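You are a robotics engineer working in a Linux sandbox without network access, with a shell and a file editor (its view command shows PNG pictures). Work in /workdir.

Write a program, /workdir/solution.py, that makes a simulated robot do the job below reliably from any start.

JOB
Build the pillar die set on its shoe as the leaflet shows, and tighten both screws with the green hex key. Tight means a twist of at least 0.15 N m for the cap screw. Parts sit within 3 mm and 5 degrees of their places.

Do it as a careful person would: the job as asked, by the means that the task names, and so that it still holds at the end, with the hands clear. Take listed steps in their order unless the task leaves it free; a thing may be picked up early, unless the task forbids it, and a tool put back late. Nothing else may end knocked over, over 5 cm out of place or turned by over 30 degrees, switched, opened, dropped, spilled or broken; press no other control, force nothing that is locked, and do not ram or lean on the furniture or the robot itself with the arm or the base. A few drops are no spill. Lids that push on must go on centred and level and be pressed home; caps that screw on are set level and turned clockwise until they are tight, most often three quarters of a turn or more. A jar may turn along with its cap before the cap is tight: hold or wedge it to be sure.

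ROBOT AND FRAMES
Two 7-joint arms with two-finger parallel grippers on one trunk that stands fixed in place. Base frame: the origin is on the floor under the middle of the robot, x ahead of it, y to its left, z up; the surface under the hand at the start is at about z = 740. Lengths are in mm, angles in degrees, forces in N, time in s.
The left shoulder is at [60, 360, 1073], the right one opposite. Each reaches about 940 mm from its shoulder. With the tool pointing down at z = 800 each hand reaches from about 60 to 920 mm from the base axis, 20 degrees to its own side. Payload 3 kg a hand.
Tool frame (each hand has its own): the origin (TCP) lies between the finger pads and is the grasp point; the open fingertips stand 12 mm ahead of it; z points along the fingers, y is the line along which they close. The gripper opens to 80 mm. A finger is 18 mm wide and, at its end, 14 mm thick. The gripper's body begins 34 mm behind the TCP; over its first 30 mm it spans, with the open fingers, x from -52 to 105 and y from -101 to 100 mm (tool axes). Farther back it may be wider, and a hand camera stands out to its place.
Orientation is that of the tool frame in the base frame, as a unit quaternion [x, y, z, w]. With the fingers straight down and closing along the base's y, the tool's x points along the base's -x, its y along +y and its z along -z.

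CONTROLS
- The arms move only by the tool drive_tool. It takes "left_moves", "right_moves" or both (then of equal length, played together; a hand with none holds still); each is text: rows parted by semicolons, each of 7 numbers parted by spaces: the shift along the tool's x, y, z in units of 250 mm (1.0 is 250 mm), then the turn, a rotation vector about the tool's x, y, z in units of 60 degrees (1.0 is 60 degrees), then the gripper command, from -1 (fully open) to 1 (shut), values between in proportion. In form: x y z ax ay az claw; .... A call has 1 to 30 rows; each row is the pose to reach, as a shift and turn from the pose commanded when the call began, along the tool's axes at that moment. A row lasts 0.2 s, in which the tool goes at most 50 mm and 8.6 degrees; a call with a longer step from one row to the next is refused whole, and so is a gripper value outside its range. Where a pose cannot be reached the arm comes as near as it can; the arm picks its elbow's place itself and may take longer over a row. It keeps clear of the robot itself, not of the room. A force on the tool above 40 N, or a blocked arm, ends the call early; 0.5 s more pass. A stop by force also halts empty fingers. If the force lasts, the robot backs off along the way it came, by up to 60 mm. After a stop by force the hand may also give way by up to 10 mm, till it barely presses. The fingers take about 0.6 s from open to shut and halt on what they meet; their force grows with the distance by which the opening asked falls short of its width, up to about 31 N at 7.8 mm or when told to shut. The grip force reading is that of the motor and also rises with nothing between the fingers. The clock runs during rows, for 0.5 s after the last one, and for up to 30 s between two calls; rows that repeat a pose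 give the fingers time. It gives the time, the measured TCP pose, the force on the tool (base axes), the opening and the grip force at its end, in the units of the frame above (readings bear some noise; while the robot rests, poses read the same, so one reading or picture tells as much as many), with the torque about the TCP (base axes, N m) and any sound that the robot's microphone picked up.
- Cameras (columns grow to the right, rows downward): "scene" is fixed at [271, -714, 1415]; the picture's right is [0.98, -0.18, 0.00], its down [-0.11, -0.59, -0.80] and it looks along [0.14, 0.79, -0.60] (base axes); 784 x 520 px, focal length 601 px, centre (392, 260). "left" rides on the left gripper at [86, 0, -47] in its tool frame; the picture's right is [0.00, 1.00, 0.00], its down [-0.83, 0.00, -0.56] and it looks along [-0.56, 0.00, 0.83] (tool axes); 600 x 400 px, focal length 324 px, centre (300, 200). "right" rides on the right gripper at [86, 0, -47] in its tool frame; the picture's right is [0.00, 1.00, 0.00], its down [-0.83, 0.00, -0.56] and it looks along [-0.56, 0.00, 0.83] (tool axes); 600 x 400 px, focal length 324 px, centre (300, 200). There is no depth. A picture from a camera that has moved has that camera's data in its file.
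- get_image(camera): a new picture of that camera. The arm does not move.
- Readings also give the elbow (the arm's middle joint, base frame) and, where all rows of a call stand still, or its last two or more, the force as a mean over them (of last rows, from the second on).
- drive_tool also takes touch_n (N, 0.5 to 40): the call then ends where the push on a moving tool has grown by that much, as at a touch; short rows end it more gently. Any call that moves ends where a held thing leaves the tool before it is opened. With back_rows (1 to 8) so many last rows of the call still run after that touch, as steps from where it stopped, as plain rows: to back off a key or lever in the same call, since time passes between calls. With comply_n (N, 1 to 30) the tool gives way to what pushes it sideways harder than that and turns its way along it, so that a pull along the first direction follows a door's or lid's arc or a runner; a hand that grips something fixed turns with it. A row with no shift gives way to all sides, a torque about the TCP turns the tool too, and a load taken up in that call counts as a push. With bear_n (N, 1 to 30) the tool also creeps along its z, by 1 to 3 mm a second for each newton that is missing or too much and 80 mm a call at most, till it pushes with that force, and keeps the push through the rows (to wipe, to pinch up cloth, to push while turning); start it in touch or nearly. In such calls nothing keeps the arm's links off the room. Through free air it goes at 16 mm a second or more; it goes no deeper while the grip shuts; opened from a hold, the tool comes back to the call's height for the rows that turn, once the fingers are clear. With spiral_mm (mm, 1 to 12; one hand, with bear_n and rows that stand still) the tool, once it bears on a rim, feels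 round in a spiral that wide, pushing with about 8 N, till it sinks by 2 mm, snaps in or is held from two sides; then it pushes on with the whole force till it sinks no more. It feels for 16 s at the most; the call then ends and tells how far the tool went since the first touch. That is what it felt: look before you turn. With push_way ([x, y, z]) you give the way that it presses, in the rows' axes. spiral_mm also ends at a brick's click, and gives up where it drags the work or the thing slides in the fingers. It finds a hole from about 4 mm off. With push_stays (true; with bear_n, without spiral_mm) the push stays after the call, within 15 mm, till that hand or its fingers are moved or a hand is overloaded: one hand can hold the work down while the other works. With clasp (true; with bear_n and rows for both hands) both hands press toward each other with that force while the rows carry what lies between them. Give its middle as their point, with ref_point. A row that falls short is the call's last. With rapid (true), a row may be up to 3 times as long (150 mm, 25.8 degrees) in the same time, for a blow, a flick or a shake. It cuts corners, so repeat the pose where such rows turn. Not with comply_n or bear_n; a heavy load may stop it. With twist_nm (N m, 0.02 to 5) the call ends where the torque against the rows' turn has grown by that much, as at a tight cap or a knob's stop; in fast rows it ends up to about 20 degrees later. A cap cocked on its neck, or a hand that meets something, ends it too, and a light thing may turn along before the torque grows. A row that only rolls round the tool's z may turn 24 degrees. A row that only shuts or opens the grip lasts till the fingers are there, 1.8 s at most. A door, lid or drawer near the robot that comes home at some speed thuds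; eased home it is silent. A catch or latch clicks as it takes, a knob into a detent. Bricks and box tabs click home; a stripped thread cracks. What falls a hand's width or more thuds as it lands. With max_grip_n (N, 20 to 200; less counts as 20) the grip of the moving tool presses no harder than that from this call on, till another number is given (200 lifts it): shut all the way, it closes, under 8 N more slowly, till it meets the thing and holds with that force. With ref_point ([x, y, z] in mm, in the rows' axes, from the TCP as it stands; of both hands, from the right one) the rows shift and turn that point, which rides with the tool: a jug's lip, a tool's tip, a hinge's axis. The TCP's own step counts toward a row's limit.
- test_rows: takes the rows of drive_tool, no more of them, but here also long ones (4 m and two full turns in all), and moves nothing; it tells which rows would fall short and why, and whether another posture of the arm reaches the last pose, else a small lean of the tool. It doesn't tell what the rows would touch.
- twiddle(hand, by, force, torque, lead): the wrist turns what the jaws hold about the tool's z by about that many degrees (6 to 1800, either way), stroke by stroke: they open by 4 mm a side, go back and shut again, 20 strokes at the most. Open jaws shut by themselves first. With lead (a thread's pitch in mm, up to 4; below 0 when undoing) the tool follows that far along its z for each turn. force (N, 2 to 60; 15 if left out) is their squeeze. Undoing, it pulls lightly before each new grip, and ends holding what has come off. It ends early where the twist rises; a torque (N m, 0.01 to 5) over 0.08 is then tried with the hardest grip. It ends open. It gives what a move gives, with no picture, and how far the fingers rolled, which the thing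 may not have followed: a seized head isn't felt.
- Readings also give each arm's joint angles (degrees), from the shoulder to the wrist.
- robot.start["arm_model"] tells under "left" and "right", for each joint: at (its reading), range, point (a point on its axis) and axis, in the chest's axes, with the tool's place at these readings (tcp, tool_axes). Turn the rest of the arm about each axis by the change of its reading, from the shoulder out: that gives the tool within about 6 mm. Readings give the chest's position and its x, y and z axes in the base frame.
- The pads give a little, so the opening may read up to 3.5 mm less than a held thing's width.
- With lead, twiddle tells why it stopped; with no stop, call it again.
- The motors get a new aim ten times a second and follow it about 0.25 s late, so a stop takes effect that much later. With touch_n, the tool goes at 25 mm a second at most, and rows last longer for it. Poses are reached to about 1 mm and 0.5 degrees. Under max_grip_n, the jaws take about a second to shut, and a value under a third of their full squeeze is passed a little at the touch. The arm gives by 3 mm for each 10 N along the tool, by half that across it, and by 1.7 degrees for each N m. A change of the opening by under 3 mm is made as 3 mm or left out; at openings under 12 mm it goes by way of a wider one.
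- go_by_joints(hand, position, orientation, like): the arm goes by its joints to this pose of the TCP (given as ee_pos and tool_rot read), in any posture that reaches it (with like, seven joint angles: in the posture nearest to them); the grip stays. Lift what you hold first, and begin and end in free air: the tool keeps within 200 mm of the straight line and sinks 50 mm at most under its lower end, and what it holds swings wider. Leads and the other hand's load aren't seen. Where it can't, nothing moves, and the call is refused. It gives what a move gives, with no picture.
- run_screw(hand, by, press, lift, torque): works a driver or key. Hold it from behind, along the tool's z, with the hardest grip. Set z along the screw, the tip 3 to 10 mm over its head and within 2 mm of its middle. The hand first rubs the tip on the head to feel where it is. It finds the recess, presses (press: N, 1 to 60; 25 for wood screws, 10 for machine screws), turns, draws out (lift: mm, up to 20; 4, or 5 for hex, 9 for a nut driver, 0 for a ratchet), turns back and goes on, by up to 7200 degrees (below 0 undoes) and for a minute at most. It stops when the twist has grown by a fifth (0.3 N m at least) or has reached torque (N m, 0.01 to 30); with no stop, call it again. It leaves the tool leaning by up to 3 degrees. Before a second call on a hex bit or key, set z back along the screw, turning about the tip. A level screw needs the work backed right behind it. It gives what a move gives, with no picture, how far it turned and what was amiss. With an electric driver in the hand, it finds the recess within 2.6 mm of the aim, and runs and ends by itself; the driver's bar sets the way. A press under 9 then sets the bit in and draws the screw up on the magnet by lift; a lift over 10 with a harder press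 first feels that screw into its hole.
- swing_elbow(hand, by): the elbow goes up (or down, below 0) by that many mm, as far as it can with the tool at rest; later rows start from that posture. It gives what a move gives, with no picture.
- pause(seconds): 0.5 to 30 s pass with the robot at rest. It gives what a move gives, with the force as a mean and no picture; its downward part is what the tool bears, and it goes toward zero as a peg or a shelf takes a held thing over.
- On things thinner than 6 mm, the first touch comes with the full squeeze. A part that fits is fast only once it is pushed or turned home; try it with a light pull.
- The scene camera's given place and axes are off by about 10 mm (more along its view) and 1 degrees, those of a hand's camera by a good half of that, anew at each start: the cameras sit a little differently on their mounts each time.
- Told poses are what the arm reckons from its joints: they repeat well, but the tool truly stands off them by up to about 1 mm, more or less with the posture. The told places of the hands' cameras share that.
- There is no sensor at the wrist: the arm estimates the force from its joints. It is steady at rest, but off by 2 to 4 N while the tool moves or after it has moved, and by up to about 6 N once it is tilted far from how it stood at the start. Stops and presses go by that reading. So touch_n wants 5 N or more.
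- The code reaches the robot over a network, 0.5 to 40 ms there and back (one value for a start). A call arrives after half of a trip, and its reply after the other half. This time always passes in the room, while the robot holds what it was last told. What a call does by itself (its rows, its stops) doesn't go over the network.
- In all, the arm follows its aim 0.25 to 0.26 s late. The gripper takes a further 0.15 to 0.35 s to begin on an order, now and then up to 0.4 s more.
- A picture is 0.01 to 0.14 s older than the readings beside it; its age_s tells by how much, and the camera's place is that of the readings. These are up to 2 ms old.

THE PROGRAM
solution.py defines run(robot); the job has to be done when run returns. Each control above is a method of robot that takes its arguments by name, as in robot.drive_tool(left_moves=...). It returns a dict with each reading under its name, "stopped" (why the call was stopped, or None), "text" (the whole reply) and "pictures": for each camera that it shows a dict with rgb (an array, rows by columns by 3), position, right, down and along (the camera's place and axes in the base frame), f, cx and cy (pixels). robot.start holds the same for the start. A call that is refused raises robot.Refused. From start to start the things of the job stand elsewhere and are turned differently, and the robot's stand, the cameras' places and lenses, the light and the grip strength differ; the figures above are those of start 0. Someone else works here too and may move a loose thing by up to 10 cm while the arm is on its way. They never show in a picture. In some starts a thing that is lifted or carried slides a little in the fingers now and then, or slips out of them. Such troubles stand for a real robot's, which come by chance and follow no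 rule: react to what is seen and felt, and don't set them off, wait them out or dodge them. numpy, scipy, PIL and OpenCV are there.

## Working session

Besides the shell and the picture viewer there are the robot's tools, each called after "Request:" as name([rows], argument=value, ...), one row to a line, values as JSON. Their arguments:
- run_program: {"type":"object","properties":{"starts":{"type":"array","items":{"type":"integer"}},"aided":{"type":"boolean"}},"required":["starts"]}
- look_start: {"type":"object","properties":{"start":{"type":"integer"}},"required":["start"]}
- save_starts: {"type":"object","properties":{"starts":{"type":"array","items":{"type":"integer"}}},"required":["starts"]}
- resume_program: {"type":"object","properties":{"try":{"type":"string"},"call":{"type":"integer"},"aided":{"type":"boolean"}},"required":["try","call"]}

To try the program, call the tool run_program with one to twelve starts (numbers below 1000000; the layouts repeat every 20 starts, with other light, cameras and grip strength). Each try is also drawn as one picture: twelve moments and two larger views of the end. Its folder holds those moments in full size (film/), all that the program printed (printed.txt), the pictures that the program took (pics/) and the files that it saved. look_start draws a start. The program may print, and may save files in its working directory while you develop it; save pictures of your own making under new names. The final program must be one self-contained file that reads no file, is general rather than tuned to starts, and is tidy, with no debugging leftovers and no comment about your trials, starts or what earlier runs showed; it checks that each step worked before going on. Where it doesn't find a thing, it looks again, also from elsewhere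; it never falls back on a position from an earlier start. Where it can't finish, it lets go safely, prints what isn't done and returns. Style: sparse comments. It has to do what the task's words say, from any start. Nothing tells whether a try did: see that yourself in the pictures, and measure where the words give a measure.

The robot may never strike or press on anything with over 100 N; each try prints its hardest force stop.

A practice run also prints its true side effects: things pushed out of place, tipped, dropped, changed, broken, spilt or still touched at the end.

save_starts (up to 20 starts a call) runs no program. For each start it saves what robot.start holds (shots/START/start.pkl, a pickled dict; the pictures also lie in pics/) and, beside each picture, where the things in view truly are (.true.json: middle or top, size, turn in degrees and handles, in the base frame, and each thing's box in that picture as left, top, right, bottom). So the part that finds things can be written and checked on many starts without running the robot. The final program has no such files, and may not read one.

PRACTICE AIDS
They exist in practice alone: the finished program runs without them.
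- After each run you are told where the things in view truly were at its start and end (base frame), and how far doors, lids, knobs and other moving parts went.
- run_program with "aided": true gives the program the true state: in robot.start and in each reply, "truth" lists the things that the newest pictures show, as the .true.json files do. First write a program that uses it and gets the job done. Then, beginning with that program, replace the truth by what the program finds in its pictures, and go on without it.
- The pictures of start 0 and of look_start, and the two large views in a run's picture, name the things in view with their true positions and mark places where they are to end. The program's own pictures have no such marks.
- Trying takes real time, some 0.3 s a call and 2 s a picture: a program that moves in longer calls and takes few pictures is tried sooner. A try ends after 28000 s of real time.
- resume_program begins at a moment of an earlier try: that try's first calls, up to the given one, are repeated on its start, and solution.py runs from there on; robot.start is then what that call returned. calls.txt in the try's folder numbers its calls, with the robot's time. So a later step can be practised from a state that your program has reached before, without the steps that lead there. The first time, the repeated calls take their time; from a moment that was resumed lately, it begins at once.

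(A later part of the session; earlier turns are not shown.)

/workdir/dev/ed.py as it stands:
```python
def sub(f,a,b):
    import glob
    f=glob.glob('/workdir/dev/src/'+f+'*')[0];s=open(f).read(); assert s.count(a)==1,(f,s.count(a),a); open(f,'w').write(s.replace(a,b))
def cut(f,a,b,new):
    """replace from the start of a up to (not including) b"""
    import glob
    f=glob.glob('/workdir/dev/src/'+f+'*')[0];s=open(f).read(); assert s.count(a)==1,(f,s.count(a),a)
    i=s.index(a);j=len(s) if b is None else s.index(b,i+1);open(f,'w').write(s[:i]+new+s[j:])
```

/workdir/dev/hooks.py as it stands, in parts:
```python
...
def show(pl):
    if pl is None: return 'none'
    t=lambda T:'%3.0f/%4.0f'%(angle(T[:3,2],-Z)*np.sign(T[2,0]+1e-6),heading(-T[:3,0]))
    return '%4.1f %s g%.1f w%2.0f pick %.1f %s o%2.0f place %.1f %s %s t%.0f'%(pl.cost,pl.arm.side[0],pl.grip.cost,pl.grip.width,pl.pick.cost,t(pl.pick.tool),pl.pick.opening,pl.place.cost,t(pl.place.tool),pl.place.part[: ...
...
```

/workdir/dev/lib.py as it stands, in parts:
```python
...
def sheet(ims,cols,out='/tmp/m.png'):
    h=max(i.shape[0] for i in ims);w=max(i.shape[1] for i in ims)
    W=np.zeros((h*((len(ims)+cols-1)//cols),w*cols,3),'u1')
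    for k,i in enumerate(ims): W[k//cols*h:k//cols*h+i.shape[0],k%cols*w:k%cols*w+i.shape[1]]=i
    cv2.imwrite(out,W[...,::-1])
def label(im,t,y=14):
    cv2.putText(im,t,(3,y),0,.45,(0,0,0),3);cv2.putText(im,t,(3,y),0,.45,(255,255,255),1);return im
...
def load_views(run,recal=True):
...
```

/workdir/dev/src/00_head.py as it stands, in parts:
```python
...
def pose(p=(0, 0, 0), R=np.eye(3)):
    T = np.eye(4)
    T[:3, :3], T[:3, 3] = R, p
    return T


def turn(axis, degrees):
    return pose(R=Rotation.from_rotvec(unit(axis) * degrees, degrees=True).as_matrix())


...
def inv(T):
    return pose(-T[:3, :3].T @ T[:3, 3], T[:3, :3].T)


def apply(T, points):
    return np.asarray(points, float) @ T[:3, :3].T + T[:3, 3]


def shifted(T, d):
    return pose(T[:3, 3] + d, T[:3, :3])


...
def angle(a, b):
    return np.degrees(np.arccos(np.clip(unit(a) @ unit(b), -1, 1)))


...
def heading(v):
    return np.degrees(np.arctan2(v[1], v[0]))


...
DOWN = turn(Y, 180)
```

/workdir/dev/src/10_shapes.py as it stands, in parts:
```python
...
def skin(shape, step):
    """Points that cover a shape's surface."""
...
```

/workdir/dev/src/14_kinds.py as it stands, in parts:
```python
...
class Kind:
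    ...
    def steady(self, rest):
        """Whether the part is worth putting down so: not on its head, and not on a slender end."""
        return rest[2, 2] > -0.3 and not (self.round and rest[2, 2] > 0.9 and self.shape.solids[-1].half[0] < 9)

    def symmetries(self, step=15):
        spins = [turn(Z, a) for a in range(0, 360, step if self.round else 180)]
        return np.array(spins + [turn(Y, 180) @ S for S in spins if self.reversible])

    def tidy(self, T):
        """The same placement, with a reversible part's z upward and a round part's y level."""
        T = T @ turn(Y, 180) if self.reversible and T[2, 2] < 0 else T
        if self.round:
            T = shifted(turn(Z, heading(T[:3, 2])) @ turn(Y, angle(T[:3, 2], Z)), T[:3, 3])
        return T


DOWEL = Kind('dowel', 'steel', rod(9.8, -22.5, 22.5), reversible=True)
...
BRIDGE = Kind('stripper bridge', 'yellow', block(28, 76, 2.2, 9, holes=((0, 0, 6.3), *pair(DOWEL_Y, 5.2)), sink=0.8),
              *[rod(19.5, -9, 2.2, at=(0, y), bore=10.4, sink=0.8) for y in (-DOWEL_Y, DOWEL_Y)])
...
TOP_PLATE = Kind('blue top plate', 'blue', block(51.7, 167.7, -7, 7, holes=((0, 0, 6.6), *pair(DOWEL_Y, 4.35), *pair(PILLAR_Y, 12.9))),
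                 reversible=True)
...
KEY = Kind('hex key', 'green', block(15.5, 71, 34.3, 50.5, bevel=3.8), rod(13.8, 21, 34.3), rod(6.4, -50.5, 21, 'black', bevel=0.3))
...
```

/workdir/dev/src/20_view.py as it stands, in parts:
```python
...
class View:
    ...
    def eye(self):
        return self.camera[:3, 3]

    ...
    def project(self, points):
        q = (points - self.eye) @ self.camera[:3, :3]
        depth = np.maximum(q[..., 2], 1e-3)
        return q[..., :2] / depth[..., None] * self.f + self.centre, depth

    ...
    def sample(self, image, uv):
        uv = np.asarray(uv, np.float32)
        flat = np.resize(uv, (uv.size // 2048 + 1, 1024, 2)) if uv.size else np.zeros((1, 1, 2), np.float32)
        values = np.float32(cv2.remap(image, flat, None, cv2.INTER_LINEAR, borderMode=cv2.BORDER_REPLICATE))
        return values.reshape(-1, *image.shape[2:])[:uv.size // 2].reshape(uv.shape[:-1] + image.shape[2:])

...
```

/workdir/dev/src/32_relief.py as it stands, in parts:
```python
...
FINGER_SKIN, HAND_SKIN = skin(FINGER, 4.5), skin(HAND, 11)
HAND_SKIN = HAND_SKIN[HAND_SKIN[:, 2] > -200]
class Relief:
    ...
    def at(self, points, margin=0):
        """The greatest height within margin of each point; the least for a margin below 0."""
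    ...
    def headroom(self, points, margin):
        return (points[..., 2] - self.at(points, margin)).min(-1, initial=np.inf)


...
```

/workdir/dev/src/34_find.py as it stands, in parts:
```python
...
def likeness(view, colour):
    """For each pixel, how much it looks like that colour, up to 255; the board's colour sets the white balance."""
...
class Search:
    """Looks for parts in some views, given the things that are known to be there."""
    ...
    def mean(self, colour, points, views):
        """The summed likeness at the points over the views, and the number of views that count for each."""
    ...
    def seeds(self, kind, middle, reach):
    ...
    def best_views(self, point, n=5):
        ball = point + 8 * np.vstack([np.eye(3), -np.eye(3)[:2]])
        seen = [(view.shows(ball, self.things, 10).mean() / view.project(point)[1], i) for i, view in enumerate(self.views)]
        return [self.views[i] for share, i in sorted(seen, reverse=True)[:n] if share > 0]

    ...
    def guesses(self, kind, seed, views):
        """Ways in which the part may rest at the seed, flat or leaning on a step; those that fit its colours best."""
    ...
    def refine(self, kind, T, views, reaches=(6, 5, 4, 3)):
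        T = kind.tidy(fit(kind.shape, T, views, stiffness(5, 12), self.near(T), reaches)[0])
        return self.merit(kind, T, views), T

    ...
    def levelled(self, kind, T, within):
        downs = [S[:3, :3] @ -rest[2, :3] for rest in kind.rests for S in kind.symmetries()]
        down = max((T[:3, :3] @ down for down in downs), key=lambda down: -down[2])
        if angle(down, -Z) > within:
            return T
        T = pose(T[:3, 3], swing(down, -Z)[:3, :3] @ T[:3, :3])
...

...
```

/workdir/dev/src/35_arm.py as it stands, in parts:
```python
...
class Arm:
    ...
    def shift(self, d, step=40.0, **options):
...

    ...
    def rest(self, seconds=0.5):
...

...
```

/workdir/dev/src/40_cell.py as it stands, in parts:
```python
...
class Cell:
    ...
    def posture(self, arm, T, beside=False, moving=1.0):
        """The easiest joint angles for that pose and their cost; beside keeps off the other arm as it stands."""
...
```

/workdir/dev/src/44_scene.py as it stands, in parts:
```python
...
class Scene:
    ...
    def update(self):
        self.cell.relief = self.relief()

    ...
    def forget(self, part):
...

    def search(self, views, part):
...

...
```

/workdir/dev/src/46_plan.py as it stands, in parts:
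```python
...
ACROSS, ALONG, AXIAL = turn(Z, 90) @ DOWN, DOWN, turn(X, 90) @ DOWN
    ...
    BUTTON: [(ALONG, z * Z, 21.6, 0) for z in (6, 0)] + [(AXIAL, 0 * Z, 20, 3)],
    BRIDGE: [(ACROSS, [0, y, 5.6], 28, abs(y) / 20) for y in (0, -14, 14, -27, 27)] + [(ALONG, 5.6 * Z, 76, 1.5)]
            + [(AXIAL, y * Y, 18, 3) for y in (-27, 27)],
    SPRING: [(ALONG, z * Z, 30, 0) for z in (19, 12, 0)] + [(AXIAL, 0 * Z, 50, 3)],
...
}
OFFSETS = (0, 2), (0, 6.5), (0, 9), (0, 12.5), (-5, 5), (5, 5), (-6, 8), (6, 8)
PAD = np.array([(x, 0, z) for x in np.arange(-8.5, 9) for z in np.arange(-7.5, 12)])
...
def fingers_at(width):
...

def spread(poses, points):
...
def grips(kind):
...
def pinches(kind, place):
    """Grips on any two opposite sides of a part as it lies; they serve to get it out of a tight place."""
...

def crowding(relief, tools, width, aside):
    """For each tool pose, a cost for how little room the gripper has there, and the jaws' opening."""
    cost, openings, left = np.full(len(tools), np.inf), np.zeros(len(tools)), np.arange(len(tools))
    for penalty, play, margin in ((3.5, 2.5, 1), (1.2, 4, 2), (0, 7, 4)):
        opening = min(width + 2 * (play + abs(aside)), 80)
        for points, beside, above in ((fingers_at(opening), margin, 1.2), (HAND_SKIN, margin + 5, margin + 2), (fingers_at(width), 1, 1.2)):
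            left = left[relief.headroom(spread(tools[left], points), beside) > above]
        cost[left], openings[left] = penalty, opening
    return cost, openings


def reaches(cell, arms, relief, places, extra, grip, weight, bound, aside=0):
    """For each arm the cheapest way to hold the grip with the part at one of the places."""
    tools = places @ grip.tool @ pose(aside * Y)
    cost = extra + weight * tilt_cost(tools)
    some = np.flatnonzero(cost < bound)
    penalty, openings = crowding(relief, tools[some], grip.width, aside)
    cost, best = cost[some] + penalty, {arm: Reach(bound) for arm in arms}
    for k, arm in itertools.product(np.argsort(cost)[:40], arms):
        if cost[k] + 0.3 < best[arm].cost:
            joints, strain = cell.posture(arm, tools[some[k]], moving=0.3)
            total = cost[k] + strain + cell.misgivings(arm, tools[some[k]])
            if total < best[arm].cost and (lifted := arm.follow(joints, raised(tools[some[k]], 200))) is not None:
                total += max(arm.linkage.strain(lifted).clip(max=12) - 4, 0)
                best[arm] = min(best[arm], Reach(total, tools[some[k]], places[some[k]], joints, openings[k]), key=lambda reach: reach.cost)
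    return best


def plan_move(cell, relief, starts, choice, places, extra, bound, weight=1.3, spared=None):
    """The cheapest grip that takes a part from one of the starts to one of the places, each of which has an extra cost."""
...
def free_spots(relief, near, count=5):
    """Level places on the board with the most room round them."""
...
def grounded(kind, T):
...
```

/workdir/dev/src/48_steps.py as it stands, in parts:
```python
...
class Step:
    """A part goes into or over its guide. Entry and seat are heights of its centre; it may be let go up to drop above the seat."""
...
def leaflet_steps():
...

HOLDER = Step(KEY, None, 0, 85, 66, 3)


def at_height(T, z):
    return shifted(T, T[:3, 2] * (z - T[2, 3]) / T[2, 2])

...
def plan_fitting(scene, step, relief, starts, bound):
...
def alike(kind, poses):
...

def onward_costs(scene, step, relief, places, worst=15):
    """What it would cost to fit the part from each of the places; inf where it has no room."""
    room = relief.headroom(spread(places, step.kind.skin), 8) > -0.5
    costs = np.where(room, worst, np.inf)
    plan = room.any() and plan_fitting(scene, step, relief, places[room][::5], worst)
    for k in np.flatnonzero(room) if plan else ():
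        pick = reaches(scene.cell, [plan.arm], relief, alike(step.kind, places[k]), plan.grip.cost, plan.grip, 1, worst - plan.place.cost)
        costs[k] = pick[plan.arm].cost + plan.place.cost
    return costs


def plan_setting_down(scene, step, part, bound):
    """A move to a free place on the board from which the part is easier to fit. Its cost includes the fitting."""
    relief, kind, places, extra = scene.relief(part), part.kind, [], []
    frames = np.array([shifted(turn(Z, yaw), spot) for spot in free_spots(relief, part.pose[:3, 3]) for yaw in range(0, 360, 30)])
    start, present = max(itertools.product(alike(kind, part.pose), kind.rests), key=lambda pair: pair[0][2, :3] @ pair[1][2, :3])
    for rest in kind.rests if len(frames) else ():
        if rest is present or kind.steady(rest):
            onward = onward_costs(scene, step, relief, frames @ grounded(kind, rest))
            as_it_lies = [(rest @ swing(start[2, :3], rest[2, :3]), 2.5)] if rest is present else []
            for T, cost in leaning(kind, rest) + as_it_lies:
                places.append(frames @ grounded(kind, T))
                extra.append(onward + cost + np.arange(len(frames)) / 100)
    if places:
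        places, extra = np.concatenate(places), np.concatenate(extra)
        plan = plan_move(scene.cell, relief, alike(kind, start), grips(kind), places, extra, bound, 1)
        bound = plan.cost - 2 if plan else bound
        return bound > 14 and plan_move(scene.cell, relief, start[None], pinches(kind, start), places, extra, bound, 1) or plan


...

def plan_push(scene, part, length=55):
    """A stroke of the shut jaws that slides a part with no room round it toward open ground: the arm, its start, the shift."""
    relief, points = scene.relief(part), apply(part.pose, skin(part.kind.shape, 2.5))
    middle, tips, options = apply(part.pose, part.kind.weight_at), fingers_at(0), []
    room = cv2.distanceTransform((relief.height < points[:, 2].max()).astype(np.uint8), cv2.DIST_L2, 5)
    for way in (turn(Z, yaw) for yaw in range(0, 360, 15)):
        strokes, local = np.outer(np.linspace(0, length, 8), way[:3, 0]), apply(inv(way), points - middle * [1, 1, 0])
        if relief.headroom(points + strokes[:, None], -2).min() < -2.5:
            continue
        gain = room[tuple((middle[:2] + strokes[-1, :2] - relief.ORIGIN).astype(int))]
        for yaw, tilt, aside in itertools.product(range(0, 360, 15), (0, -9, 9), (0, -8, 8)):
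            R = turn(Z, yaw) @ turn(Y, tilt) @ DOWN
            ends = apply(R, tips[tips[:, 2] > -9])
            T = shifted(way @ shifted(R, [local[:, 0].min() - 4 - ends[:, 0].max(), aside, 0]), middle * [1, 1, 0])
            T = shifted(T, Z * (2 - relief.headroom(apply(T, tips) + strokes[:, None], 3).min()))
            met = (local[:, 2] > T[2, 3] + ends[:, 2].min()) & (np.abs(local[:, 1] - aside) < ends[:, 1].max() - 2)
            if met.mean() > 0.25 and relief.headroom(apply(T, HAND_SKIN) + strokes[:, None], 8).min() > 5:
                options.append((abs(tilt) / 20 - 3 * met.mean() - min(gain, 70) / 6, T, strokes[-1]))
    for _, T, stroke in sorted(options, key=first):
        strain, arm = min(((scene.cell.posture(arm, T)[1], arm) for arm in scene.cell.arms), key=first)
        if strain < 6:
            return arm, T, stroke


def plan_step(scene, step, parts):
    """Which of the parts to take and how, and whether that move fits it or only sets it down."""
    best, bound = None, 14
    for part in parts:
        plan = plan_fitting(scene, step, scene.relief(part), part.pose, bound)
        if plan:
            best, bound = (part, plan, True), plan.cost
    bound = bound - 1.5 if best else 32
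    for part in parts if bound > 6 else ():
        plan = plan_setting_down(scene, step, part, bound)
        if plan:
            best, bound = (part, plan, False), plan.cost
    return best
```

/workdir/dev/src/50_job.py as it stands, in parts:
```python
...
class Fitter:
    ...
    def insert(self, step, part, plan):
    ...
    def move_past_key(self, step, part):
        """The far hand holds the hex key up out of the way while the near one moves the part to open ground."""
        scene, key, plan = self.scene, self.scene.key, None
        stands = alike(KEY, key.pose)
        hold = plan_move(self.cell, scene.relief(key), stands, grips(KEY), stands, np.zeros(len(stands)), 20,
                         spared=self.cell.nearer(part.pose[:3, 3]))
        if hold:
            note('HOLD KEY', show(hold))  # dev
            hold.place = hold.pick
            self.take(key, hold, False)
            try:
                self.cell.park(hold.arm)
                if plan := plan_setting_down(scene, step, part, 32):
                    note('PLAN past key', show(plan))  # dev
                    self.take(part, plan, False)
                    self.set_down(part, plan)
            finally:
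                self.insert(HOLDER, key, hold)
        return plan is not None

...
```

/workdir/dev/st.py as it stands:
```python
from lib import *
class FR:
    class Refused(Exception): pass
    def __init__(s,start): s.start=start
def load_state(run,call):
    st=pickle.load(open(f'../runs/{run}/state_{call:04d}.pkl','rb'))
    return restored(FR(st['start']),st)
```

```bash
cd /workdir/dev; export OMP_NUM_THREADS=1; grep CHECKPOINT ../runs/018_start89/log.txt; cat > /tmp/b.py <<'E'
import sys; sys.path.insert(0,'/workdir/dev')
from st import *
job=load_state('018_start89',187);sc=job.scene;st=job.steps[4];print(st)
p=[p for p in sc.parts if p.kind is BRIDGE][0]
print(p.pose)
for r in BRIDGE.rests: print(r[2,:3],BRIDGE.steady(r), grounded(BRIDGE,r)[2,3])
relief=sc.relief(p)
frames = np.array([shifted(turn(Z, yaw), spot) for spot in free_spots(relief, p.pose[:3, 3]) for yaw in range(0, 360, 30)])
print(frames[::12,:3,3])
for r in BRIDGE.rests:
    print(r[2,:3],onward_costs(sc,st,relief,frames@grounded(BRIDGE,r),30).round(1)[:24])
E
python3 /tmp/b.py
```

```text
 142.9 c59 CHECKPOINT 59 dowel on the left
 211.8 c92 CHECKPOINT 92 dowel on the right
 271.9 c122 CHECKPOINT 122 die plate
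 355.1 c157 CHECKPOINT 157 die button
 404.2 c187 CHECKPOINT 187 stripper bridge
stripper bridge
[[   1.     -0.03   -0.   -171.91]
 [  -0.03   -1.     -0.   -169.96]
 [  -0.      0.     -1.     -3.01]
 [   0.      0.      0.      1.  ]]
[0. 0. 1.] True 9.0
[-0.93  0.    0.35] True 12.308780960927791
[-0.   -0.99  0.11] True 37.52150069636859
[-1.  0.  0.] True 14.0
[-0.  0. -1.] False 9.000000000000002
[[ -88. -161.    0.]
 [ -88. -208.    0.]
 [ -88.  174.    0.]
 [ -88.  212.    0.]
 [ -76.  245.    0.]]
[0. 0. 1.] [1.3 1.3 1.3 1.2 1.2 1.2 1.3 1.3 1.3 1.2 1.2 1.2 1.3 1.3 1.3 1.2 1.2 1.3 1.3 1.3 1.3 1.2 1.2 1.3]
[-0.93  0.    0.35] [ 5.   5.  30.  30.   6.9  5.9  5.7  5.2  5.1  5.   5.   4.9  5.   5.   5.2  7.1  6.5  5.8  5.5  5.2  5.1  5.   5.3  5. ]
[-0.   -0.99  0.11] [30.  30.  30.  30.  19.4  6.   5.1  5.9  4.5  4.5 30.  30.  30.  30.  30.  30.  19.3  5.7  5.7  4.6  4.5  4.5  4.5 30. ]
[-1.  0.  0.] [ 9.9 10.  30.  30.  19.1  8.9  7.1  6.8  6.6  6.5  6.7 30.  30.  30.   6.7  7.2 10.3  7.5  7.   6.7  6.6  8.6 30.  30. ]
[-0.  0. -1.] [30. 30. 30. 30. 30. 30. 30. 30. 30. 30. 30. 30. 30. 30. 30. 30. 30. 30. 30. 30. 30. 30. 30. 30.]
```

```bash
cd /workdir/dev; export OMP_NUM_THREADS=1; cat ed.py; python3 - <<'E'
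from ed import *
sub('48','''def onward_costs(scene, step, relief, places, worst=15):
    """What it would cost to fit the part from each of the places; inf where it has no room."""
    room = relief.headroom(spread(places, step.kind.skin), 8) > -0.5
    costs = np.where(room, worst, np.inf)
    plan = room.any() and plan_fitting(scene, step, relief, places[room][::5], worst)
    for k in np.flatnonzero(room) if plan else ():
        pick = reaches(scene.cell, [plan.arm], relief, alike(step.kind, places[k]), plan.grip.cost, plan.grip, 1, worst - plan.place.cost)
        costs[k] = pick[plan.arm].cost + plan.place.cost
    return costs
''','''def onward_costs(scene, step, relief, places):
    """What it would cost to fit the part from each of the places; inf where it has no room."""
    room = relief.headroom(spread(places, step.kind.skin), 8) > -0.5
    costs = np.where(room, NO_NEARER, np.inf)
    plan = room.any() and plan_fitting(scene, step, relief, places[room][::5], DEAR)
    for k in np.flatnonzero(room) if plan else ():
        pick = reaches(scene.cell, [plan.arm], relief, alike(step.kind, places[k]), plan.grip.cost, plan.grip, 1, DEAR - plan.place.cost)
        if pick[plan.arm].tool is not None:
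            costs[k] = pick[plan.arm].cost + plan.place.cost
    return costs
''')
sub('48','''HOLDER = Step(KEY, None, 0, 85, 66, 3)
''','''HOLDER = Step(KEY, None, 0, 85, 66, 3)

# Costs: of the worst fitting that is tried, of a place from which a part can't be fitted, of the worst move at all.
DEAR, NO_NEARER, HOPELESS = 14, 24, 38
''')
sub('48','best, bound = None, 14','best, bound = None, DEAR')
sub('48','bound - 1.5 if best else 32','bound - 1.5 if best else HOPELESS')
sub('50','plan_setting_down(scene, step, part, 32)','plan_setting_down(scene, step, part, HOPELESS)')
E
cat > plan3.py <<'E'
from st import *
import re
def states(run):
    out={}
    for l in open(f'../runs/{run}/log.txt'):
        m=re.search(r'CHECKPOINT (\d+) (.*)',l)
        if m: out[m[2].strip()]=int(m[1])
    return out
def chain(job,st,p,tag,n=5):
    sc=job.scene;lines=[];t0=time.time()
    for k in range(n):
        res=plan_step(sc,st,[p])
        if res is None:
            push=plan_push(sc,p)
            if not push: lines.append('NONE');break
            lines.append('PUSH %s'%push[2].round());p.pose=shifted(p.pose,push[2]);p.pose=p.kind.tidy(Search([],[],sc.relief(p)).levelled(p.kind,p.pose,60));sc.update();continue
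        _,pl,final=res
        lines.append(('fit' if final else 'SET')+show(pl))
        if final: break
        p.pose=p.kind.tidy(Search([],[],sc.relief(p)).levelled(p.kind,pl.place.part,60));sc.update()
    ok=lines[-1].startswith('fit')
    print('OK ' if ok else 'BAD',tag,len(lines),'%.0fs'%(time.time()-t0),[l[:7] for l in lines] if ok and not os.environ.get('V') else '\n      '.join(['']+lines),flush=True)
    return ok
if __name__=='__main__':
    run=sys.argv[1];S=states(run);rng=np.random.default_rng(int(os.environ.get('SEED',0)))
    for k in map(int,sys.argv[2:]):
        name=str(leaflet_steps()[k])
        for ri in range(len(leaflet_steps()[k].kind.rests)):
          for rep in range(int(os.environ.get('REP',1))):
            job=load_state(run,S[name]);sc=job.scene;st=job.steps[k]
            p=[p for p in sc.parts if p.kind is st.kind and not p.fitted][0];rel=sc.relief(p);rest=st.kind.rests[ri]
            while True:
                T=shifted(turn(Z,rng.uniform(0,360))@grounded(st.kind,rest),[rng.uniform(-200,150),rng.uniform(-340,340),0])
                pts=apply(T,st.kind.skin);h=rel.at(pts,2);g=rel.at(pts,-2)
                if np.ptp(np.r_[h,g])<0.5 and h.max()<1: break
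            p.pose=shifted(T,h.max()*Z);sc.update()
            chain(job,st,p,'%s rest %s at %s'%(name[:12],rest[2,:3].round(2),p.pose[:3,3].round()))
E
V=1 python3 plan3.py 018_start82 4
```

```text
def sub(f,a,b):
    import glob
    f=glob.glob('/workdir/dev/src/'+f+'*')[0];s=open(f).read(); assert s.count(a)==1,(f,s.count(a),a); open(f,'w').write(s.replace(a,b))
def cut(f,a,b,new):
    """replace from the start of a up to (not including) b"""
    import glob
    f=glob.glob('/workdir/dev/src/'+f+'*')[0];s=open(f).read(); assert s.count(a)==1,(f,s.count(a),a)
    i=s.index(a);j=len(s) if b is None else s.index(b,i+1);open(f,'w').write(s[:i]+new+s[j:])
OK  stripper bri rest [0. 0. 1.] at [  86. -338.   -3.] 1 3s 
      fit 1.1 r g0.8 w28 pick 0.9   0/  67 o42 place 0.2   0/  90 [-25   0  43] t0
OK  stripper bri rest [-0.93  0.    0.35] at [-188.  156.    0.] 1 0s 
      fit 5.0 l g2.2 w76 pick 3.8  39/ -51 o80 place 1.2 -30/ 180 [-25   0  43] t0
OK  stripper bri rest [-0.   -0.99  0.11] at [ -52. -321.   26.] 1 1s 
      fit 5.5 r g0.8 w28 pick 3.3 -42/  18 o42 place 2.2  42/  90 [-25   0  43] t0
OK  stripper bri rest [-1.  0.  0.] at [-66. 338.   2.] 2 5s 
      SET11.5 r g4.0 w18 pick 4.4   0/ 132 o32 place 7.1  21/  30 [-88 247  12] t69
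      fit 5.1 r g2.2 w76 pick 4.1  39/ 120 o80 place 1.1 -30/ 180 [-25   0  43] t0
OK  stripper bri rest [-0.  0. -1.] at [ -64. -248.    9.] 2 8s 
      SET20.1 r g8.5 w72 pick 9.4 -26/  70 o80 place 10.7  58/ 124 [ -86 -248   15] t96
      fit 6.3 r g2.2 w76 pick 4.9  54/ -60 o80 place 1.5 -36/ 180 [-25   0  43] t0
```

```bash
cd /workdir/dev; export OMP_NUM_THREADS=1; python3 - <<'E'
from ed import *
sub('46','''(ALONG, 5.6 * Z, 76, 1.5)]
            + [(AXIAL''','''(ALONG, 5.6 * Z, 76, 1.5)]
            + [(ALONG, -3 * Z, 73.5, 2)] + [(AXIAL''')
sub('46','OFFSETS = (0, 2), (0, 6.5), (0, 9), (0, 12.5), (-5, 5), (5, 5), (-6, 8), (6, 8)','OFFSETS = (0, 2), (0, 6.5), (0, 9), (0, 12.5), (0, 14), (-5, 5), (5, 5), (-6, 8), (6, 8), (-7, 10), (7, 10)')
sub('46','''    for penalty, play, margin in ((3.5, 2.5, 1), (1.2, 4, 2), (0, 7, 4)):
        opening = min(width + 2 * (play + abs(aside)), 80)
        for points, beside, above in ((fingers_at(opening), margin, 1.2), (HAND_SKIN, margin + 5, margin + 2), (fingers_at(width), 1, 1.2)):''',
'''    for penalty, play, margin, overhead in ((3.5, 2.5, 1, 1.6), (1.2, 4, 2, 4), (0, 7, 4, 6)):
        opening = min(width + 2 * (play + abs(aside)), 80)
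        for points, beside, above in ((fingers_at(opening), margin, 1.2), (HAND_SKIN, margin + 5, overhead), (fingers_at(width), 1, 1.2)):''')
sub('48','''        return bound > 14 and plan_move(scene.cell, relief, start[None], pinches(kind, start), places, extra, bound, 1) or plan''',
'''        pinch = bound > DEAR and kind is not TOP_PLATE
        return pinch and plan_move(scene.cell, relief, start[None], pinches(kind, start), places, extra, bound, 1) or plan''')
cut('48','def plan_push(','def plan_step','''def grip_costs(kind, relief, T, shifts):
    """For each shift of a part, the cost of the easiest grip on it from straight above."""
    costs, offsets = np.full(len(shifts), float(DEAR)), np.array([pose(d) - pose() for d in shifts])
    for grip in (grip for grip in grips(kind) if not grip.aside):
        tools = T @ kind.symmetries(30) @ grip.tool
        for tool in tools[tools[:, 2, 2] < -0.997]:
            some = costs > grip.cost
            costs[some] = np.minimum(costs[some], grip.cost + crowding(relief, tool + offsets[some], grip.width, 0)[0])
    return costs


def push_start(relief, points, middle, stroke):
    """The tool pose from which the shut jaws slide the points by that stroke, or None."""
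    way, tips, strokes, options = turn(Z, heading(stroke)), fingers_at(0), np.outer(np.linspace(0, 1, 8), stroke), []
    local = apply(inv(way), points - middle * [1, 1, 0])
    for yaw, tilt, aside in itertools.product(range(0, 360, 15), (0, -9, 9), (0, -8, 8)):
        R = turn(Z, yaw) @ turn(Y, tilt) @ DOWN
        ends = apply(R, tips[tips[:, 2] > -9])
        ahead = local[np.abs(local[:, 1] - aside) < ends[:, 1].max() - 2]
        T = shifted(way @ shifted(R, [ahead[:, 0].min(initial=0) - PUSH_GAP - ends[:, 0].max(), aside, 0]), middle * [1, 1, 0])
        T = shifted(T, Z * max(2 - relief.headroom(apply(T, tips) + strokes[:, None], 2).min(), local[:, 2].min() + 14 - T[2, 3]))
        met = np.mean(ahead[:, 2] > T[2, 3] + ends[:, 2].min() + 2) if len(ahead) else 0
        if met > 0.35 and relief.headroom(apply(T, HAND_SKIN) + strokes[:, None], 8).min() > 5:
            options.append((abs(tilt) / 10 + abs(aside) / 8 + abs(np.sin(np.radians(2 * yaw))) - 3 * met, T))
    return min(options, key=first)[1] if options else None


def plan_push(scene, part):
    """A stroke of the shut jaws that slides a part with no room round it to a better place: the arm, its start, the shift."""
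    relief, points = scene.relief(part), apply(part.pose, skin(part.kind.shape, 2.5))
    middle = apply(part.pose, part.kind.weight_at)
    strokes = np.array([length * turn(Z, heading(part.pose[:3, 1]) + yaw)[:3, 0]
                        for yaw in range(0, 360, 15) for length in (8, 12, 16, 22, 30, 42, 55)])
    room = cv2.distanceTransform((relief.height < points[:, 2].max()).astype(np.uint8), cv2.DIST_L2, 5)
    costs = grip_costs(part.kind, relief, part.pose, strokes)
    costs -= np.minimum(room[tuple((middle[:2] + strokes[:, :2] - relief.ORIGIN).astype(int).T)], 70) / 15
    costs += 3 * (relief.at(middle + strokes, -10) < relief.at(middle) - 3)
    if not part.kind.round:
        costs += 5 * np.abs(np.sin(np.radians(2 * (heading(strokes.T) - heading(part.pose[:3, 1])))))
    for stroke in strokes[np.argsort(costs)]:
        if relief.headroom(points + np.outer(np.linspace(0, 1, 8), stroke)[:, None], -2).min() > -2.5:
            T = push_start(relief, points, middle, stroke)
            for T in () if T is None else (T, T @ turn(Z, 180))[:1]:
                strain, arm = min(((scene.cell.posture(arm, T)[1], arm) for arm in scene.cell.arms), key=first)
                if strain < 6:
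                    return arm, T, stroke


''')
sub('48','DEAR, NO_NEARER, HOPELESS = 14, 24, 38\n','DEAR, NO_NEARER, HOPELESS = 14, 24, 38\nPUSH_GAP = 4\n')
E
cat > /tmp/b.py <<'E'
import sys; sys.path.insert(0,'/workdir/dev')
from plan3 import *
for run in ('018_start81','018_start91','018_start82','018_start90','018_start97','018_start86'):
    job=load_state(run,states(run)['blue top plate']);st=job.steps[11];p=[p for p in job.scene.parts if p.kind is TOP_PLATE][0]
    chain(job,st,p,run+str(p.pose[:3,3].round()))
E
V=1 python3 /tmp/b.py
```

```text
OK  018_start81[77. 13.  7.] 1 1s 
      fit 5.1 l g1.2 w52 pick 4.9   0/ -91 o57 place 0.2   0/ -90 [-25   0  85] t0
OK  018_start91[92.  0.  7.] 2 6s 
      PUSH [-15.  -4.   0.]
      fit 5.0 r g1.2 w52 pick 4.9   0/  90 o57 place 0.1   0/  90 [-25   0  85] t0
OK  018_start82[92.  0.  7.] 1 0s 
      fit 5.0 r g1.2 w52 pick 4.9   0/  90 o57 place 0.2   0/  90 [-25   0  85] t0
OK  018_start90[92. -0.  7.] 1 0s 
      fit 5.1 r g1.2 w52 pick 4.9  -0/  90 o57 place 0.2   0/  90 [-25   0  85] t0
OK  018_start97[92. -0.  7.] 1 0s 
      fit 5.0 r g1.2 w52 pick 4.9  -0/  90 o57 place 0.1   0/  90 [-25   0  85] t0
OK  018_start86[92.  0.  7.] 1 0s 
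      fit 5.2 l g1.2 w52 pick 4.9   0/ -90 o57 place 0.3   0/ -90 [-25   0  85] t0
```

```bash
cd /workdir/dev; export OMP_NUM_THREADS=1; python3 - <<'E'
from ed import *
cut('46','def crowding(','def reaches','''def crowding(relief, tools, width, aside):
    """For each tool pose, a cost for how little room the gripper has there, and the jaws' opening."""
    costs, openings = np.full((2, len(tools)), np.inf), np.zeros(len(tools))
    left = np.flatnonzero(relief.headroom(spread(tools, fingers_at(width)), 1) > 1.2)
    for penalty, play, beside in ((3.5, 2.5, 1), (1.2, 4, 2), (0, 7, 4)):
        opening = min(width + 2 * (play + abs(aside)), 80)
        left = left[relief.headroom(spread(tools[left], fingers_at(opening)), beside) > 1.2]
        costs[0, left], openings[left] = penalty, opening
    left = np.flatnonzero(openings)
    for penalty, beside, above in ((3.5, 6, 1.6), (1.2, 7, 4), (0, 9, 6)):
        left = left[relief.headroom(spread(tools[left], HAND_SKIN), beside) > above]
        costs[1, left] = penalty
    return 0.7 * costs.max(0) + 0.3 * costs.sum(0), openings


''')
sub('48','''            T = push_start(relief, points, middle, stroke)
            for T in () if T is None else (T, T @ turn(Z, 180))[:1]:
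''','''            for T in push_starts(relief, points, middle, stroke):
''')
sub('48','def push_start(','def push_starts(')
sub('48','"""The tool pose from which the shut jaws slide the points by that stroke, or None."""','"""The best tool poses from which the shut jaws slide the points by that stroke."""')
sub('48','return min(options, key=first)[1] if options else None','return [T for _, T in sorted(options, key=first)[:6]]')
E
cat > /tmp/c.py <<'E'
import sys; sys.path.insert(0,'/workdir/dev')
from plan3 import *
run='018_start91'
job=load_state(run,states(run)['blue top plate']);st=job.steps[11];p=[p for p in job.scene.parts if p.kind is TOP_PLATE][0]
rel=job.scene.relief(p)
sh=np.array([[-x,0,0] for x in range(0,32,2)],float)
print(grip_costs(p.kind,rel,p.pose,sh))
a,T,s=plan_push(job.scene,p);print(a.side,T,s)
E
python3 /tmp/c.py; V=1 python3 /tmp/b.py
```

```text
[14.   14.   14.   14.   14.   14.   14.   14.    7.93  7.93 14.   14.   14.   14.   14.   14.  ]
right [[ -0.99  -0.     0.16 142.56]
 [ -0.     1.     0.    13.67]
 [ -0.16   0.    -0.99  15.26]
 [  0.     0.     0.     1.  ]] [-15.45  -4.15   0.  ]
OK  018_start81[77. 13.  7.] 1 1s 
      fit 5.5 l g1.2 w52 pick 5.3   0/ -91 o60 place 0.2   0/ -90 [-25   0  85] t0
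OK  018_start91[92.  0.  7.] 2 7s 
      PUSH [-15.  -4.   0.]
      fit 5.4 r g1.2 w52 pick 5.2   0/  90 o60 place 0.1   0/  90 [-25   0  85] t0
OK  018_start82[92.  0.  7.] 1 1s 
      fit 5.0 r g1.2 w52 pick 4.9   0/  90 o66 place 0.2   0/  90 [-25   0  85] t0
OK  018_start90[92. -0.  7.] 1 0s 
      fit 5.1 r g1.2 w52 pick 4.9  -0/  90 o66 place 0.2   0/  90 [-25   0  85] t0
OK  018_start97[92. -0.  7.] 1 0s 
      fit 5.0 r g1.2 w52 pick 4.9  -0/  90 o66 place 0.1   0/  90 [-25   0  85] t0
OK  018_start86[92.  0.  7.] 1 1s 
      fit 5.2 l g1.2 w52 pick 4.9   0/ -90 o66 place 0.3   0/ -90 [-25   0  85] t0
```

```bash
cd /workdir/dev; export OMP_NUM_THREADS=1; cat > /tmp/c.py <<'E'
import sys; sys.path.insert(0,'/workdir/dev')
from plan3 import *
for run in ('018_start91','018_start82','018_start86'):
    job=load_state(run,states(run)['dowel on the left']);L=job.scene.leaflet[0][1]@turn(Y,-33)
    vs=[v for v in load_views(run) if 18<v.index<110]
    u,w=np.mgrid[-180:181:3,12:130:3]
    res=[]
    def ncc(dx,tilt,yaw):
        P=apply(L@shifted(turn(Z,yaw)@turn(Y,tilt),[dx,0,0]),np.stack([0*u,u,w],-1)).reshape(-1,3)
        S=[];M=[]
        for v in use:
            uv,d=v.project(P);m=(uv[:,0]>2)&(uv[:,0]<597)&(uv[:,1]>2)&(uv[:,1]<300)&(d>50)
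            g=v.sample(v.g,uv);S.append(g);M.append(m)
        t=0;n=0
        for i in range(len(S)):
            for j in range(i):
                m=M[i]&M[j]
                if m.sum()>400 and np.linalg.norm(use[i].eye-use[j].eye)>80: t+=np.corrcoef(S[i][m],S[j][m])[0,1]*m.sum();n+=m.sum()
        return t/max(n,1)
    P=apply(L@turn(Y,33),np.stack([0*u,u,w],-1)).reshape(-1,3)
    def cov(v):
        uv,d=v.project(P);return ((uv[:,0]>2)&(uv[:,0]<597)&(uv[:,1]>2)&(uv[:,1]<300)&(d>50)&(v.eye[0]<190)&(v.eye[2]>150)).mean()
    use=sorted(vs,key=cov,reverse=True)[:8]
    for v in use: v.g=cv2.GaussianBlur(v.rgb.astype('f4').mean(2),(0,0),1.5)
    from scipy.optimize import minimize
    best=max(((ncc(dx,t,0),dx,t) for dx in range(-8,30,4) for t in range(21,46,4)))
    r=minimize(lambda x:-ncc(*x),[best[1],best[2],0],method='Nelder-Mead',options=dict(initial_simplex=np.array([best[1],best[2],0])+np.vstack([np.zeros(3),np.eye(3)*1.5]),xatol=.1,fatol=1e-3))
    print(run,L[:3,3],best,r.x,-r.fun,[round(cov(v),2) for v in use])
E
python3 /tmp/c.py
```

```text
018_start91 [150. -20. -12.] (0.7856679163358607, 16, 25) [15.04 28.93 -2.21] 0.8028218641399577 [0.78, 0.77, 0.74, 0.71, 0.69, 0.65, 0.63, 0.63]
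018_start82 [170.  24. -12.] (0.9508042208024929, 0, 29) [ 0.52 29.87  0.3 ] 0.9778562212786647 [0.94, 0.94, 0.94, 0.94, 0.72, 0.72, 0.66, 0.55]
018_start86 [194.  80. -12.] (0.9835043810328657, 0, 29) [ 0.45 30.09  0.87] 0.9929993058447698 [0.99, 0.99, 0.94, 0.94, 0.82, 0.82, 0.81, 0.81]
```

```bash
cd /workdir/dev; export OMP_NUM_THREADS=1; sed -i "s/for run in ('018_start91','018_start82','018_start86'):/for run in ('018_start91','018_start81','018_start90'):/; s/18<v.index<110/2<v.index<77/" /tmp/c.py; python3 /tmp/c.py; python3 - <<'E'
from lib import *
vs=load_views('018_start91')
sheet([label(v.rgb[::-1,::-1].copy(),str(v.index)) for v in vs if v.index in (78,82,84,89,93,94,95,96,100)],3)
E
```

```text
018_start91 [150. -20. -12.] (0.7255569992200861, 16, 21) [17.9  18.72  0.98] 0.729190382129289 [0.63, 0.63, 0.63, 0.58, 0.58, 0.47, 0.44, 0.39]
018_start81 [182.   8. -12.] (0.9175445288008015, -4, 33) [-1.12 31.13 -0.24] 0.9260670115102011 [0.84, 0.84, 0.39, 0.39, 0.34, 0.33, 0.32, 0.29]
018_start90 [174.  20. -12.] (0.941021729249883, 4, 29) [ 1.3  29.58 -0.28] 0.955527208481006 [0.77, 0.77, 0.68, 0.68, 0.68, 0.68, 0.62, 0.35]
```

View /tmp/m.png

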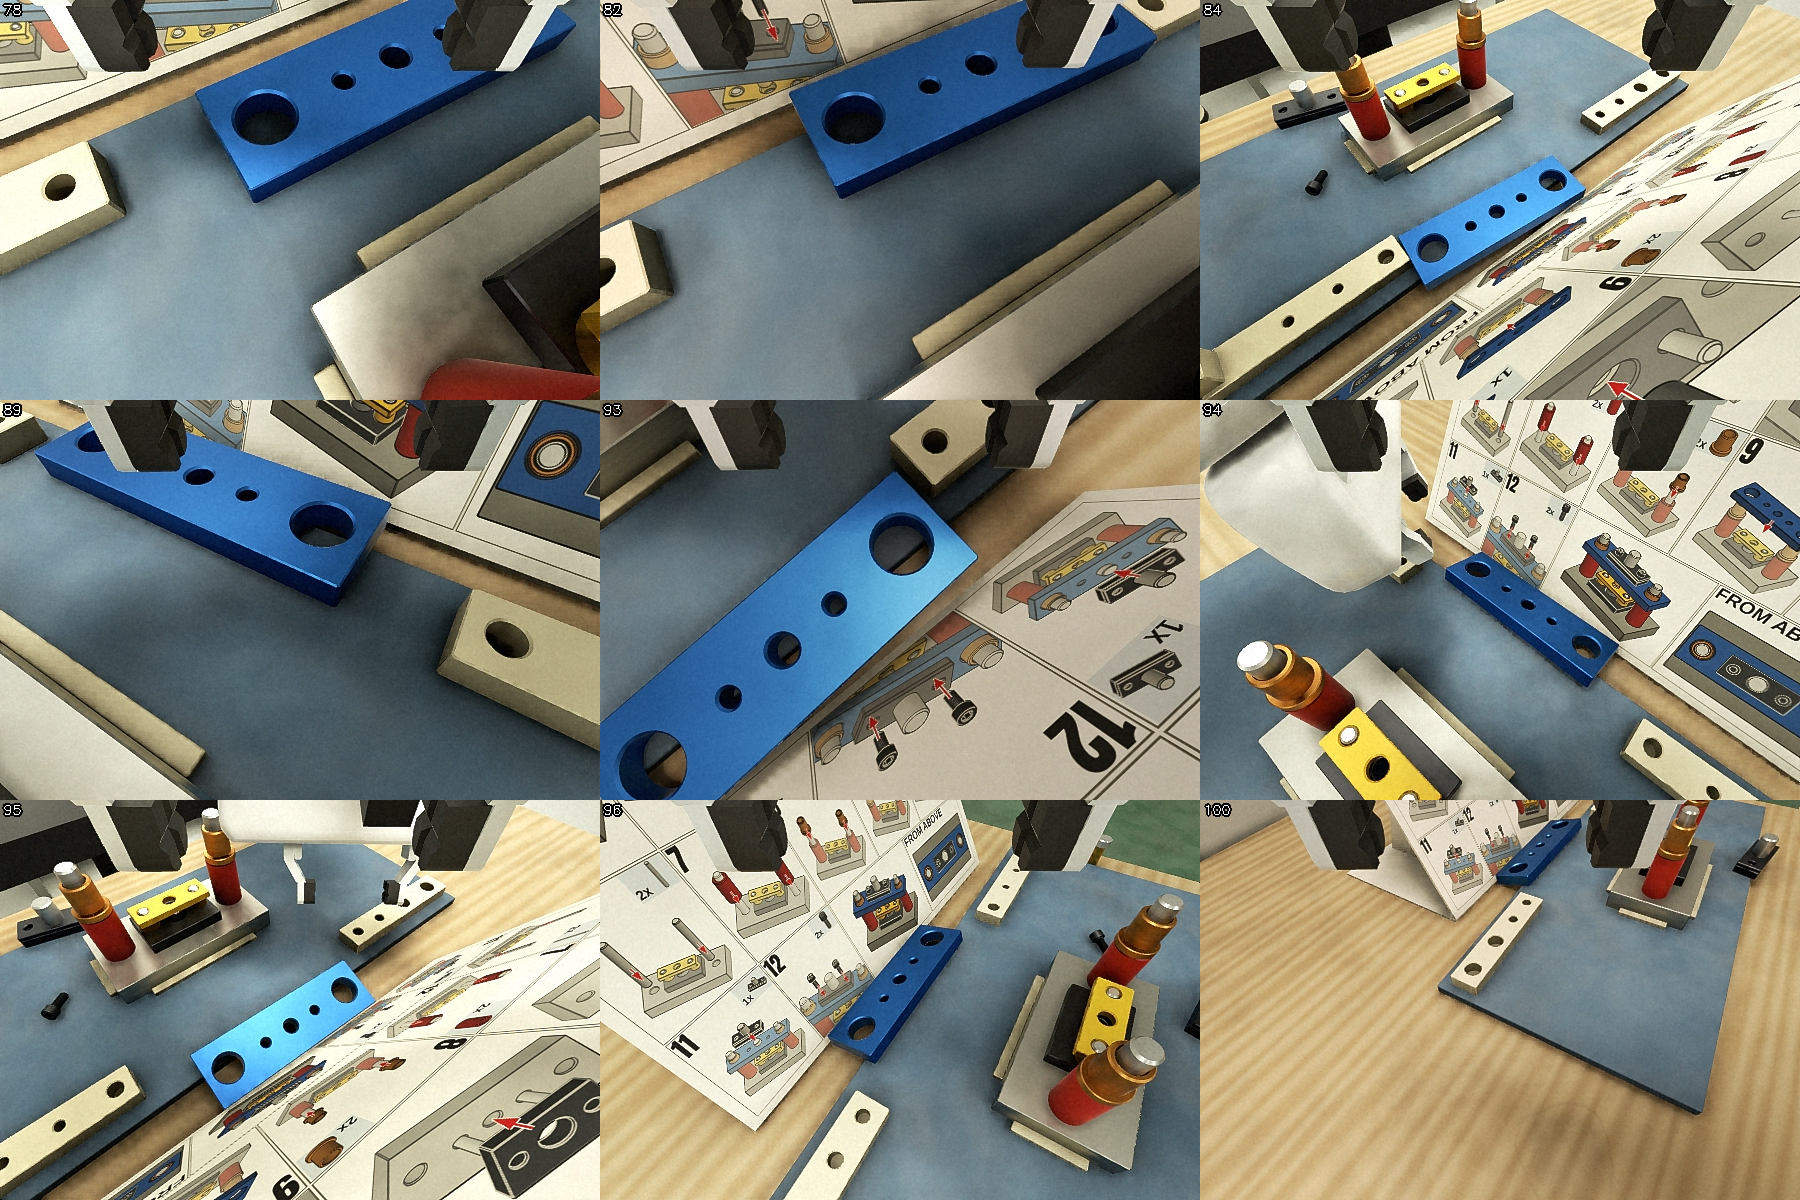

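```bash
cd /workdir/dev; export OMP_NUM_THREADS=1; cat > dbgfind.py <<'E'
from plan3 import *
def setup(run,label,kind,idx,k=0):
    job=load_state(run,states(run)[label]);sc=job.scene;p=[p for p in sc.parts if p.kind is kind and not p.fitted][k];sc.forget(p)
    allv=load_views(run);vs=[v for v in allv if v.index in idx]
    for v in vs: v.arm.gain=[a for a in job.cell.arms if a.side==v.arm.side][0].gain
    return job,sc,p,vs
def explain(sc,p,vs,middle,reach=(180,180)):
    s=sc.search(vs,p);kind=p.kind
    for seed in s.seeds(kind,middle,reach)[:8]:
        views=s.best_views(seed)
        G=s.guesses(kind,seed,views) if views else []
        rough=sorted((s.refine(kind,T,views[:4]) for T in G),key=first,reverse=True)
        print('seed',seed,[v.index for v in views],len(G),[(round(m,2),T[:3,3].round(),round(angle(T[:3,2],Z))) for m,T in rough[:3]])
    return s
E
cat > /tmp/c.py <<'E'
import sys; sys.path.insert(0,'/workdir/dev')
from dbgfind import *
job,sc,p,vs=setup('018_start91','blue top plate',TOP_PLATE,(94,95,96))
s=explain(sc,p,vs,(130,37))
ims=[np.repeat((likeness(v,'blue')*(0.3+0.7*s.open[v])).astype('u1')[::-1,::-1,None],3,2) for v in vs]
job,sc,p,vs=setup('018_start83','dowel on the left',DOWEL,(24,25,26))
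print(p.last[:3,3])
s=explain(sc,p,vs,(60,100))
ims+=[v.rgb[::-1,::-1] for v in vs]+[np.repeat((likeness(v,'steel')*(0.3+0.7*s.open[v])).astype('u1')[::-1,::-1,None],3,2) for v in vs]
sheet(ims,3)
E
python3 /tmp/c.py; grep -E ' c(6[6-9]|7[0-2]) left t' ../runs/018_start83/log.txt | cut -c1-200
```

```text
seed [148.     7.    -2.57] [95, 94, 96] 14 [(0.22, array([132.,  16.,  11.]), 46), (0.19, array([126.,  16.,  17.]), 63), (0, array([143.,  16.,  19.]), 28)]
[102.19 143.03  23.06]
seed [177.   154.     9.44] [25, 24, 26] 14 [(0.44, array([177., 143.,  11.]), 86), (0.23, array([182., 145.,  11.]), 80), (0.11, array([178., 149.,  11.]), 80)]
seed [216.     4.    11.83] [24, 26] 14 [(0, array([222.,  20.,  58.]), 84), (0, array([234.,  13.,  57.]), 85), (0, array([225.,  19.,  58.]), 19)]
seed [237.   -80.    11.91] [24, 26] 14 [(0, array([256., -81.,  68.]), 76), (0, array([252., -77.,  62.]), 84), (0, array([251., -80.,  55.]), 77)]
seed [135.  -53.   -7.1] [24, 26] 3 [(0.05, array([133., -49.,  -5.]), 90), (0.04, array([134., -64.,  -7.]), 90), (0.0, array([119., -51.,   4.]), 88)]
seed [135.  -11.   -7.1] [24, 26] 3 [(0.0, array([120., -10.,   4.]), 89), (0.0, array([131.,   0., -10.]), 87), (0.0, array([127., -23.,  -6.]), 81)]
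seed [-75.  -65.    4.9] [26, 24] 14 [(0.0, array([-66., -63.,  21.]), 83), (0.0, array([-66., -63.,  20.]), 83), (0.0, array([-67., -63.,  23.]), 76)]
seed [-75.   61.    4.9] [24, 26] 14 [(0.07, array([-73.,  56.,  20.]), 88), (0.01, array([-62.,  63.,  27.]), 41), (0.01, array([-70.,  55.,  29.]), 72)]
seed [192.    70.     0.56] [24] 14 [(0, array([204.,  72.,  55.]), 36), (0, array([202.,  68.,  47.]), 88), (0, array([204.,  63.,  44.]), 12)]
 174.8 c66 left t 117.7 at [102.09 143.3   34.99] F [-0.1 -0.   0.4] w 23.9 q [ 14.  45.   4.  95.  -4.  39. -26.] 
 176.3 c67 left t 119.2 at [101.79 142.3   29.89] F [-0.2  0.7 -0.4] w 23.9 q [ 15.  46.   3.  96.  -4.  38. -25.] 
 178.9 c68 left t 120.3 at [101.79 142.3   29.89] F [-0.2  0.8 -0.3] w 9.1 q [ 15.  46.   3.  96.  -4.  38. -25.] 
 182.6 c69 left t 121.9 at [101.97 142.69  51.59] F [-1.   0.8 -0.7] w 9.1 q [ 15.  43.   4.  96.  -4.  40. -25.] 
 184.7 c70 left t 123.0 at [102.23 142.57 105.29] F [ 0.4 -0.3 -0.3] w 9.1 q [ 14.  38.   4.  97.  -3.  45. -25.] 
 188.0 c71 left t 125.0 at [ 41.85  77.94 105.51] F [ 0.2 -0.3  0.1] w 0.0 q [ 17.  33.   8. 106.  -6.  42. -69.] stopped (left hand): the held thing left the tool; the commanded pose is now the measu
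 189.5 c72 left t 126.3 at [-26.64  43.79 169.93] F [-0.7 -0.2 -1.4] w 0.0 q [ 20.  20.  11. 115.  -5.  45. -66.] 
```

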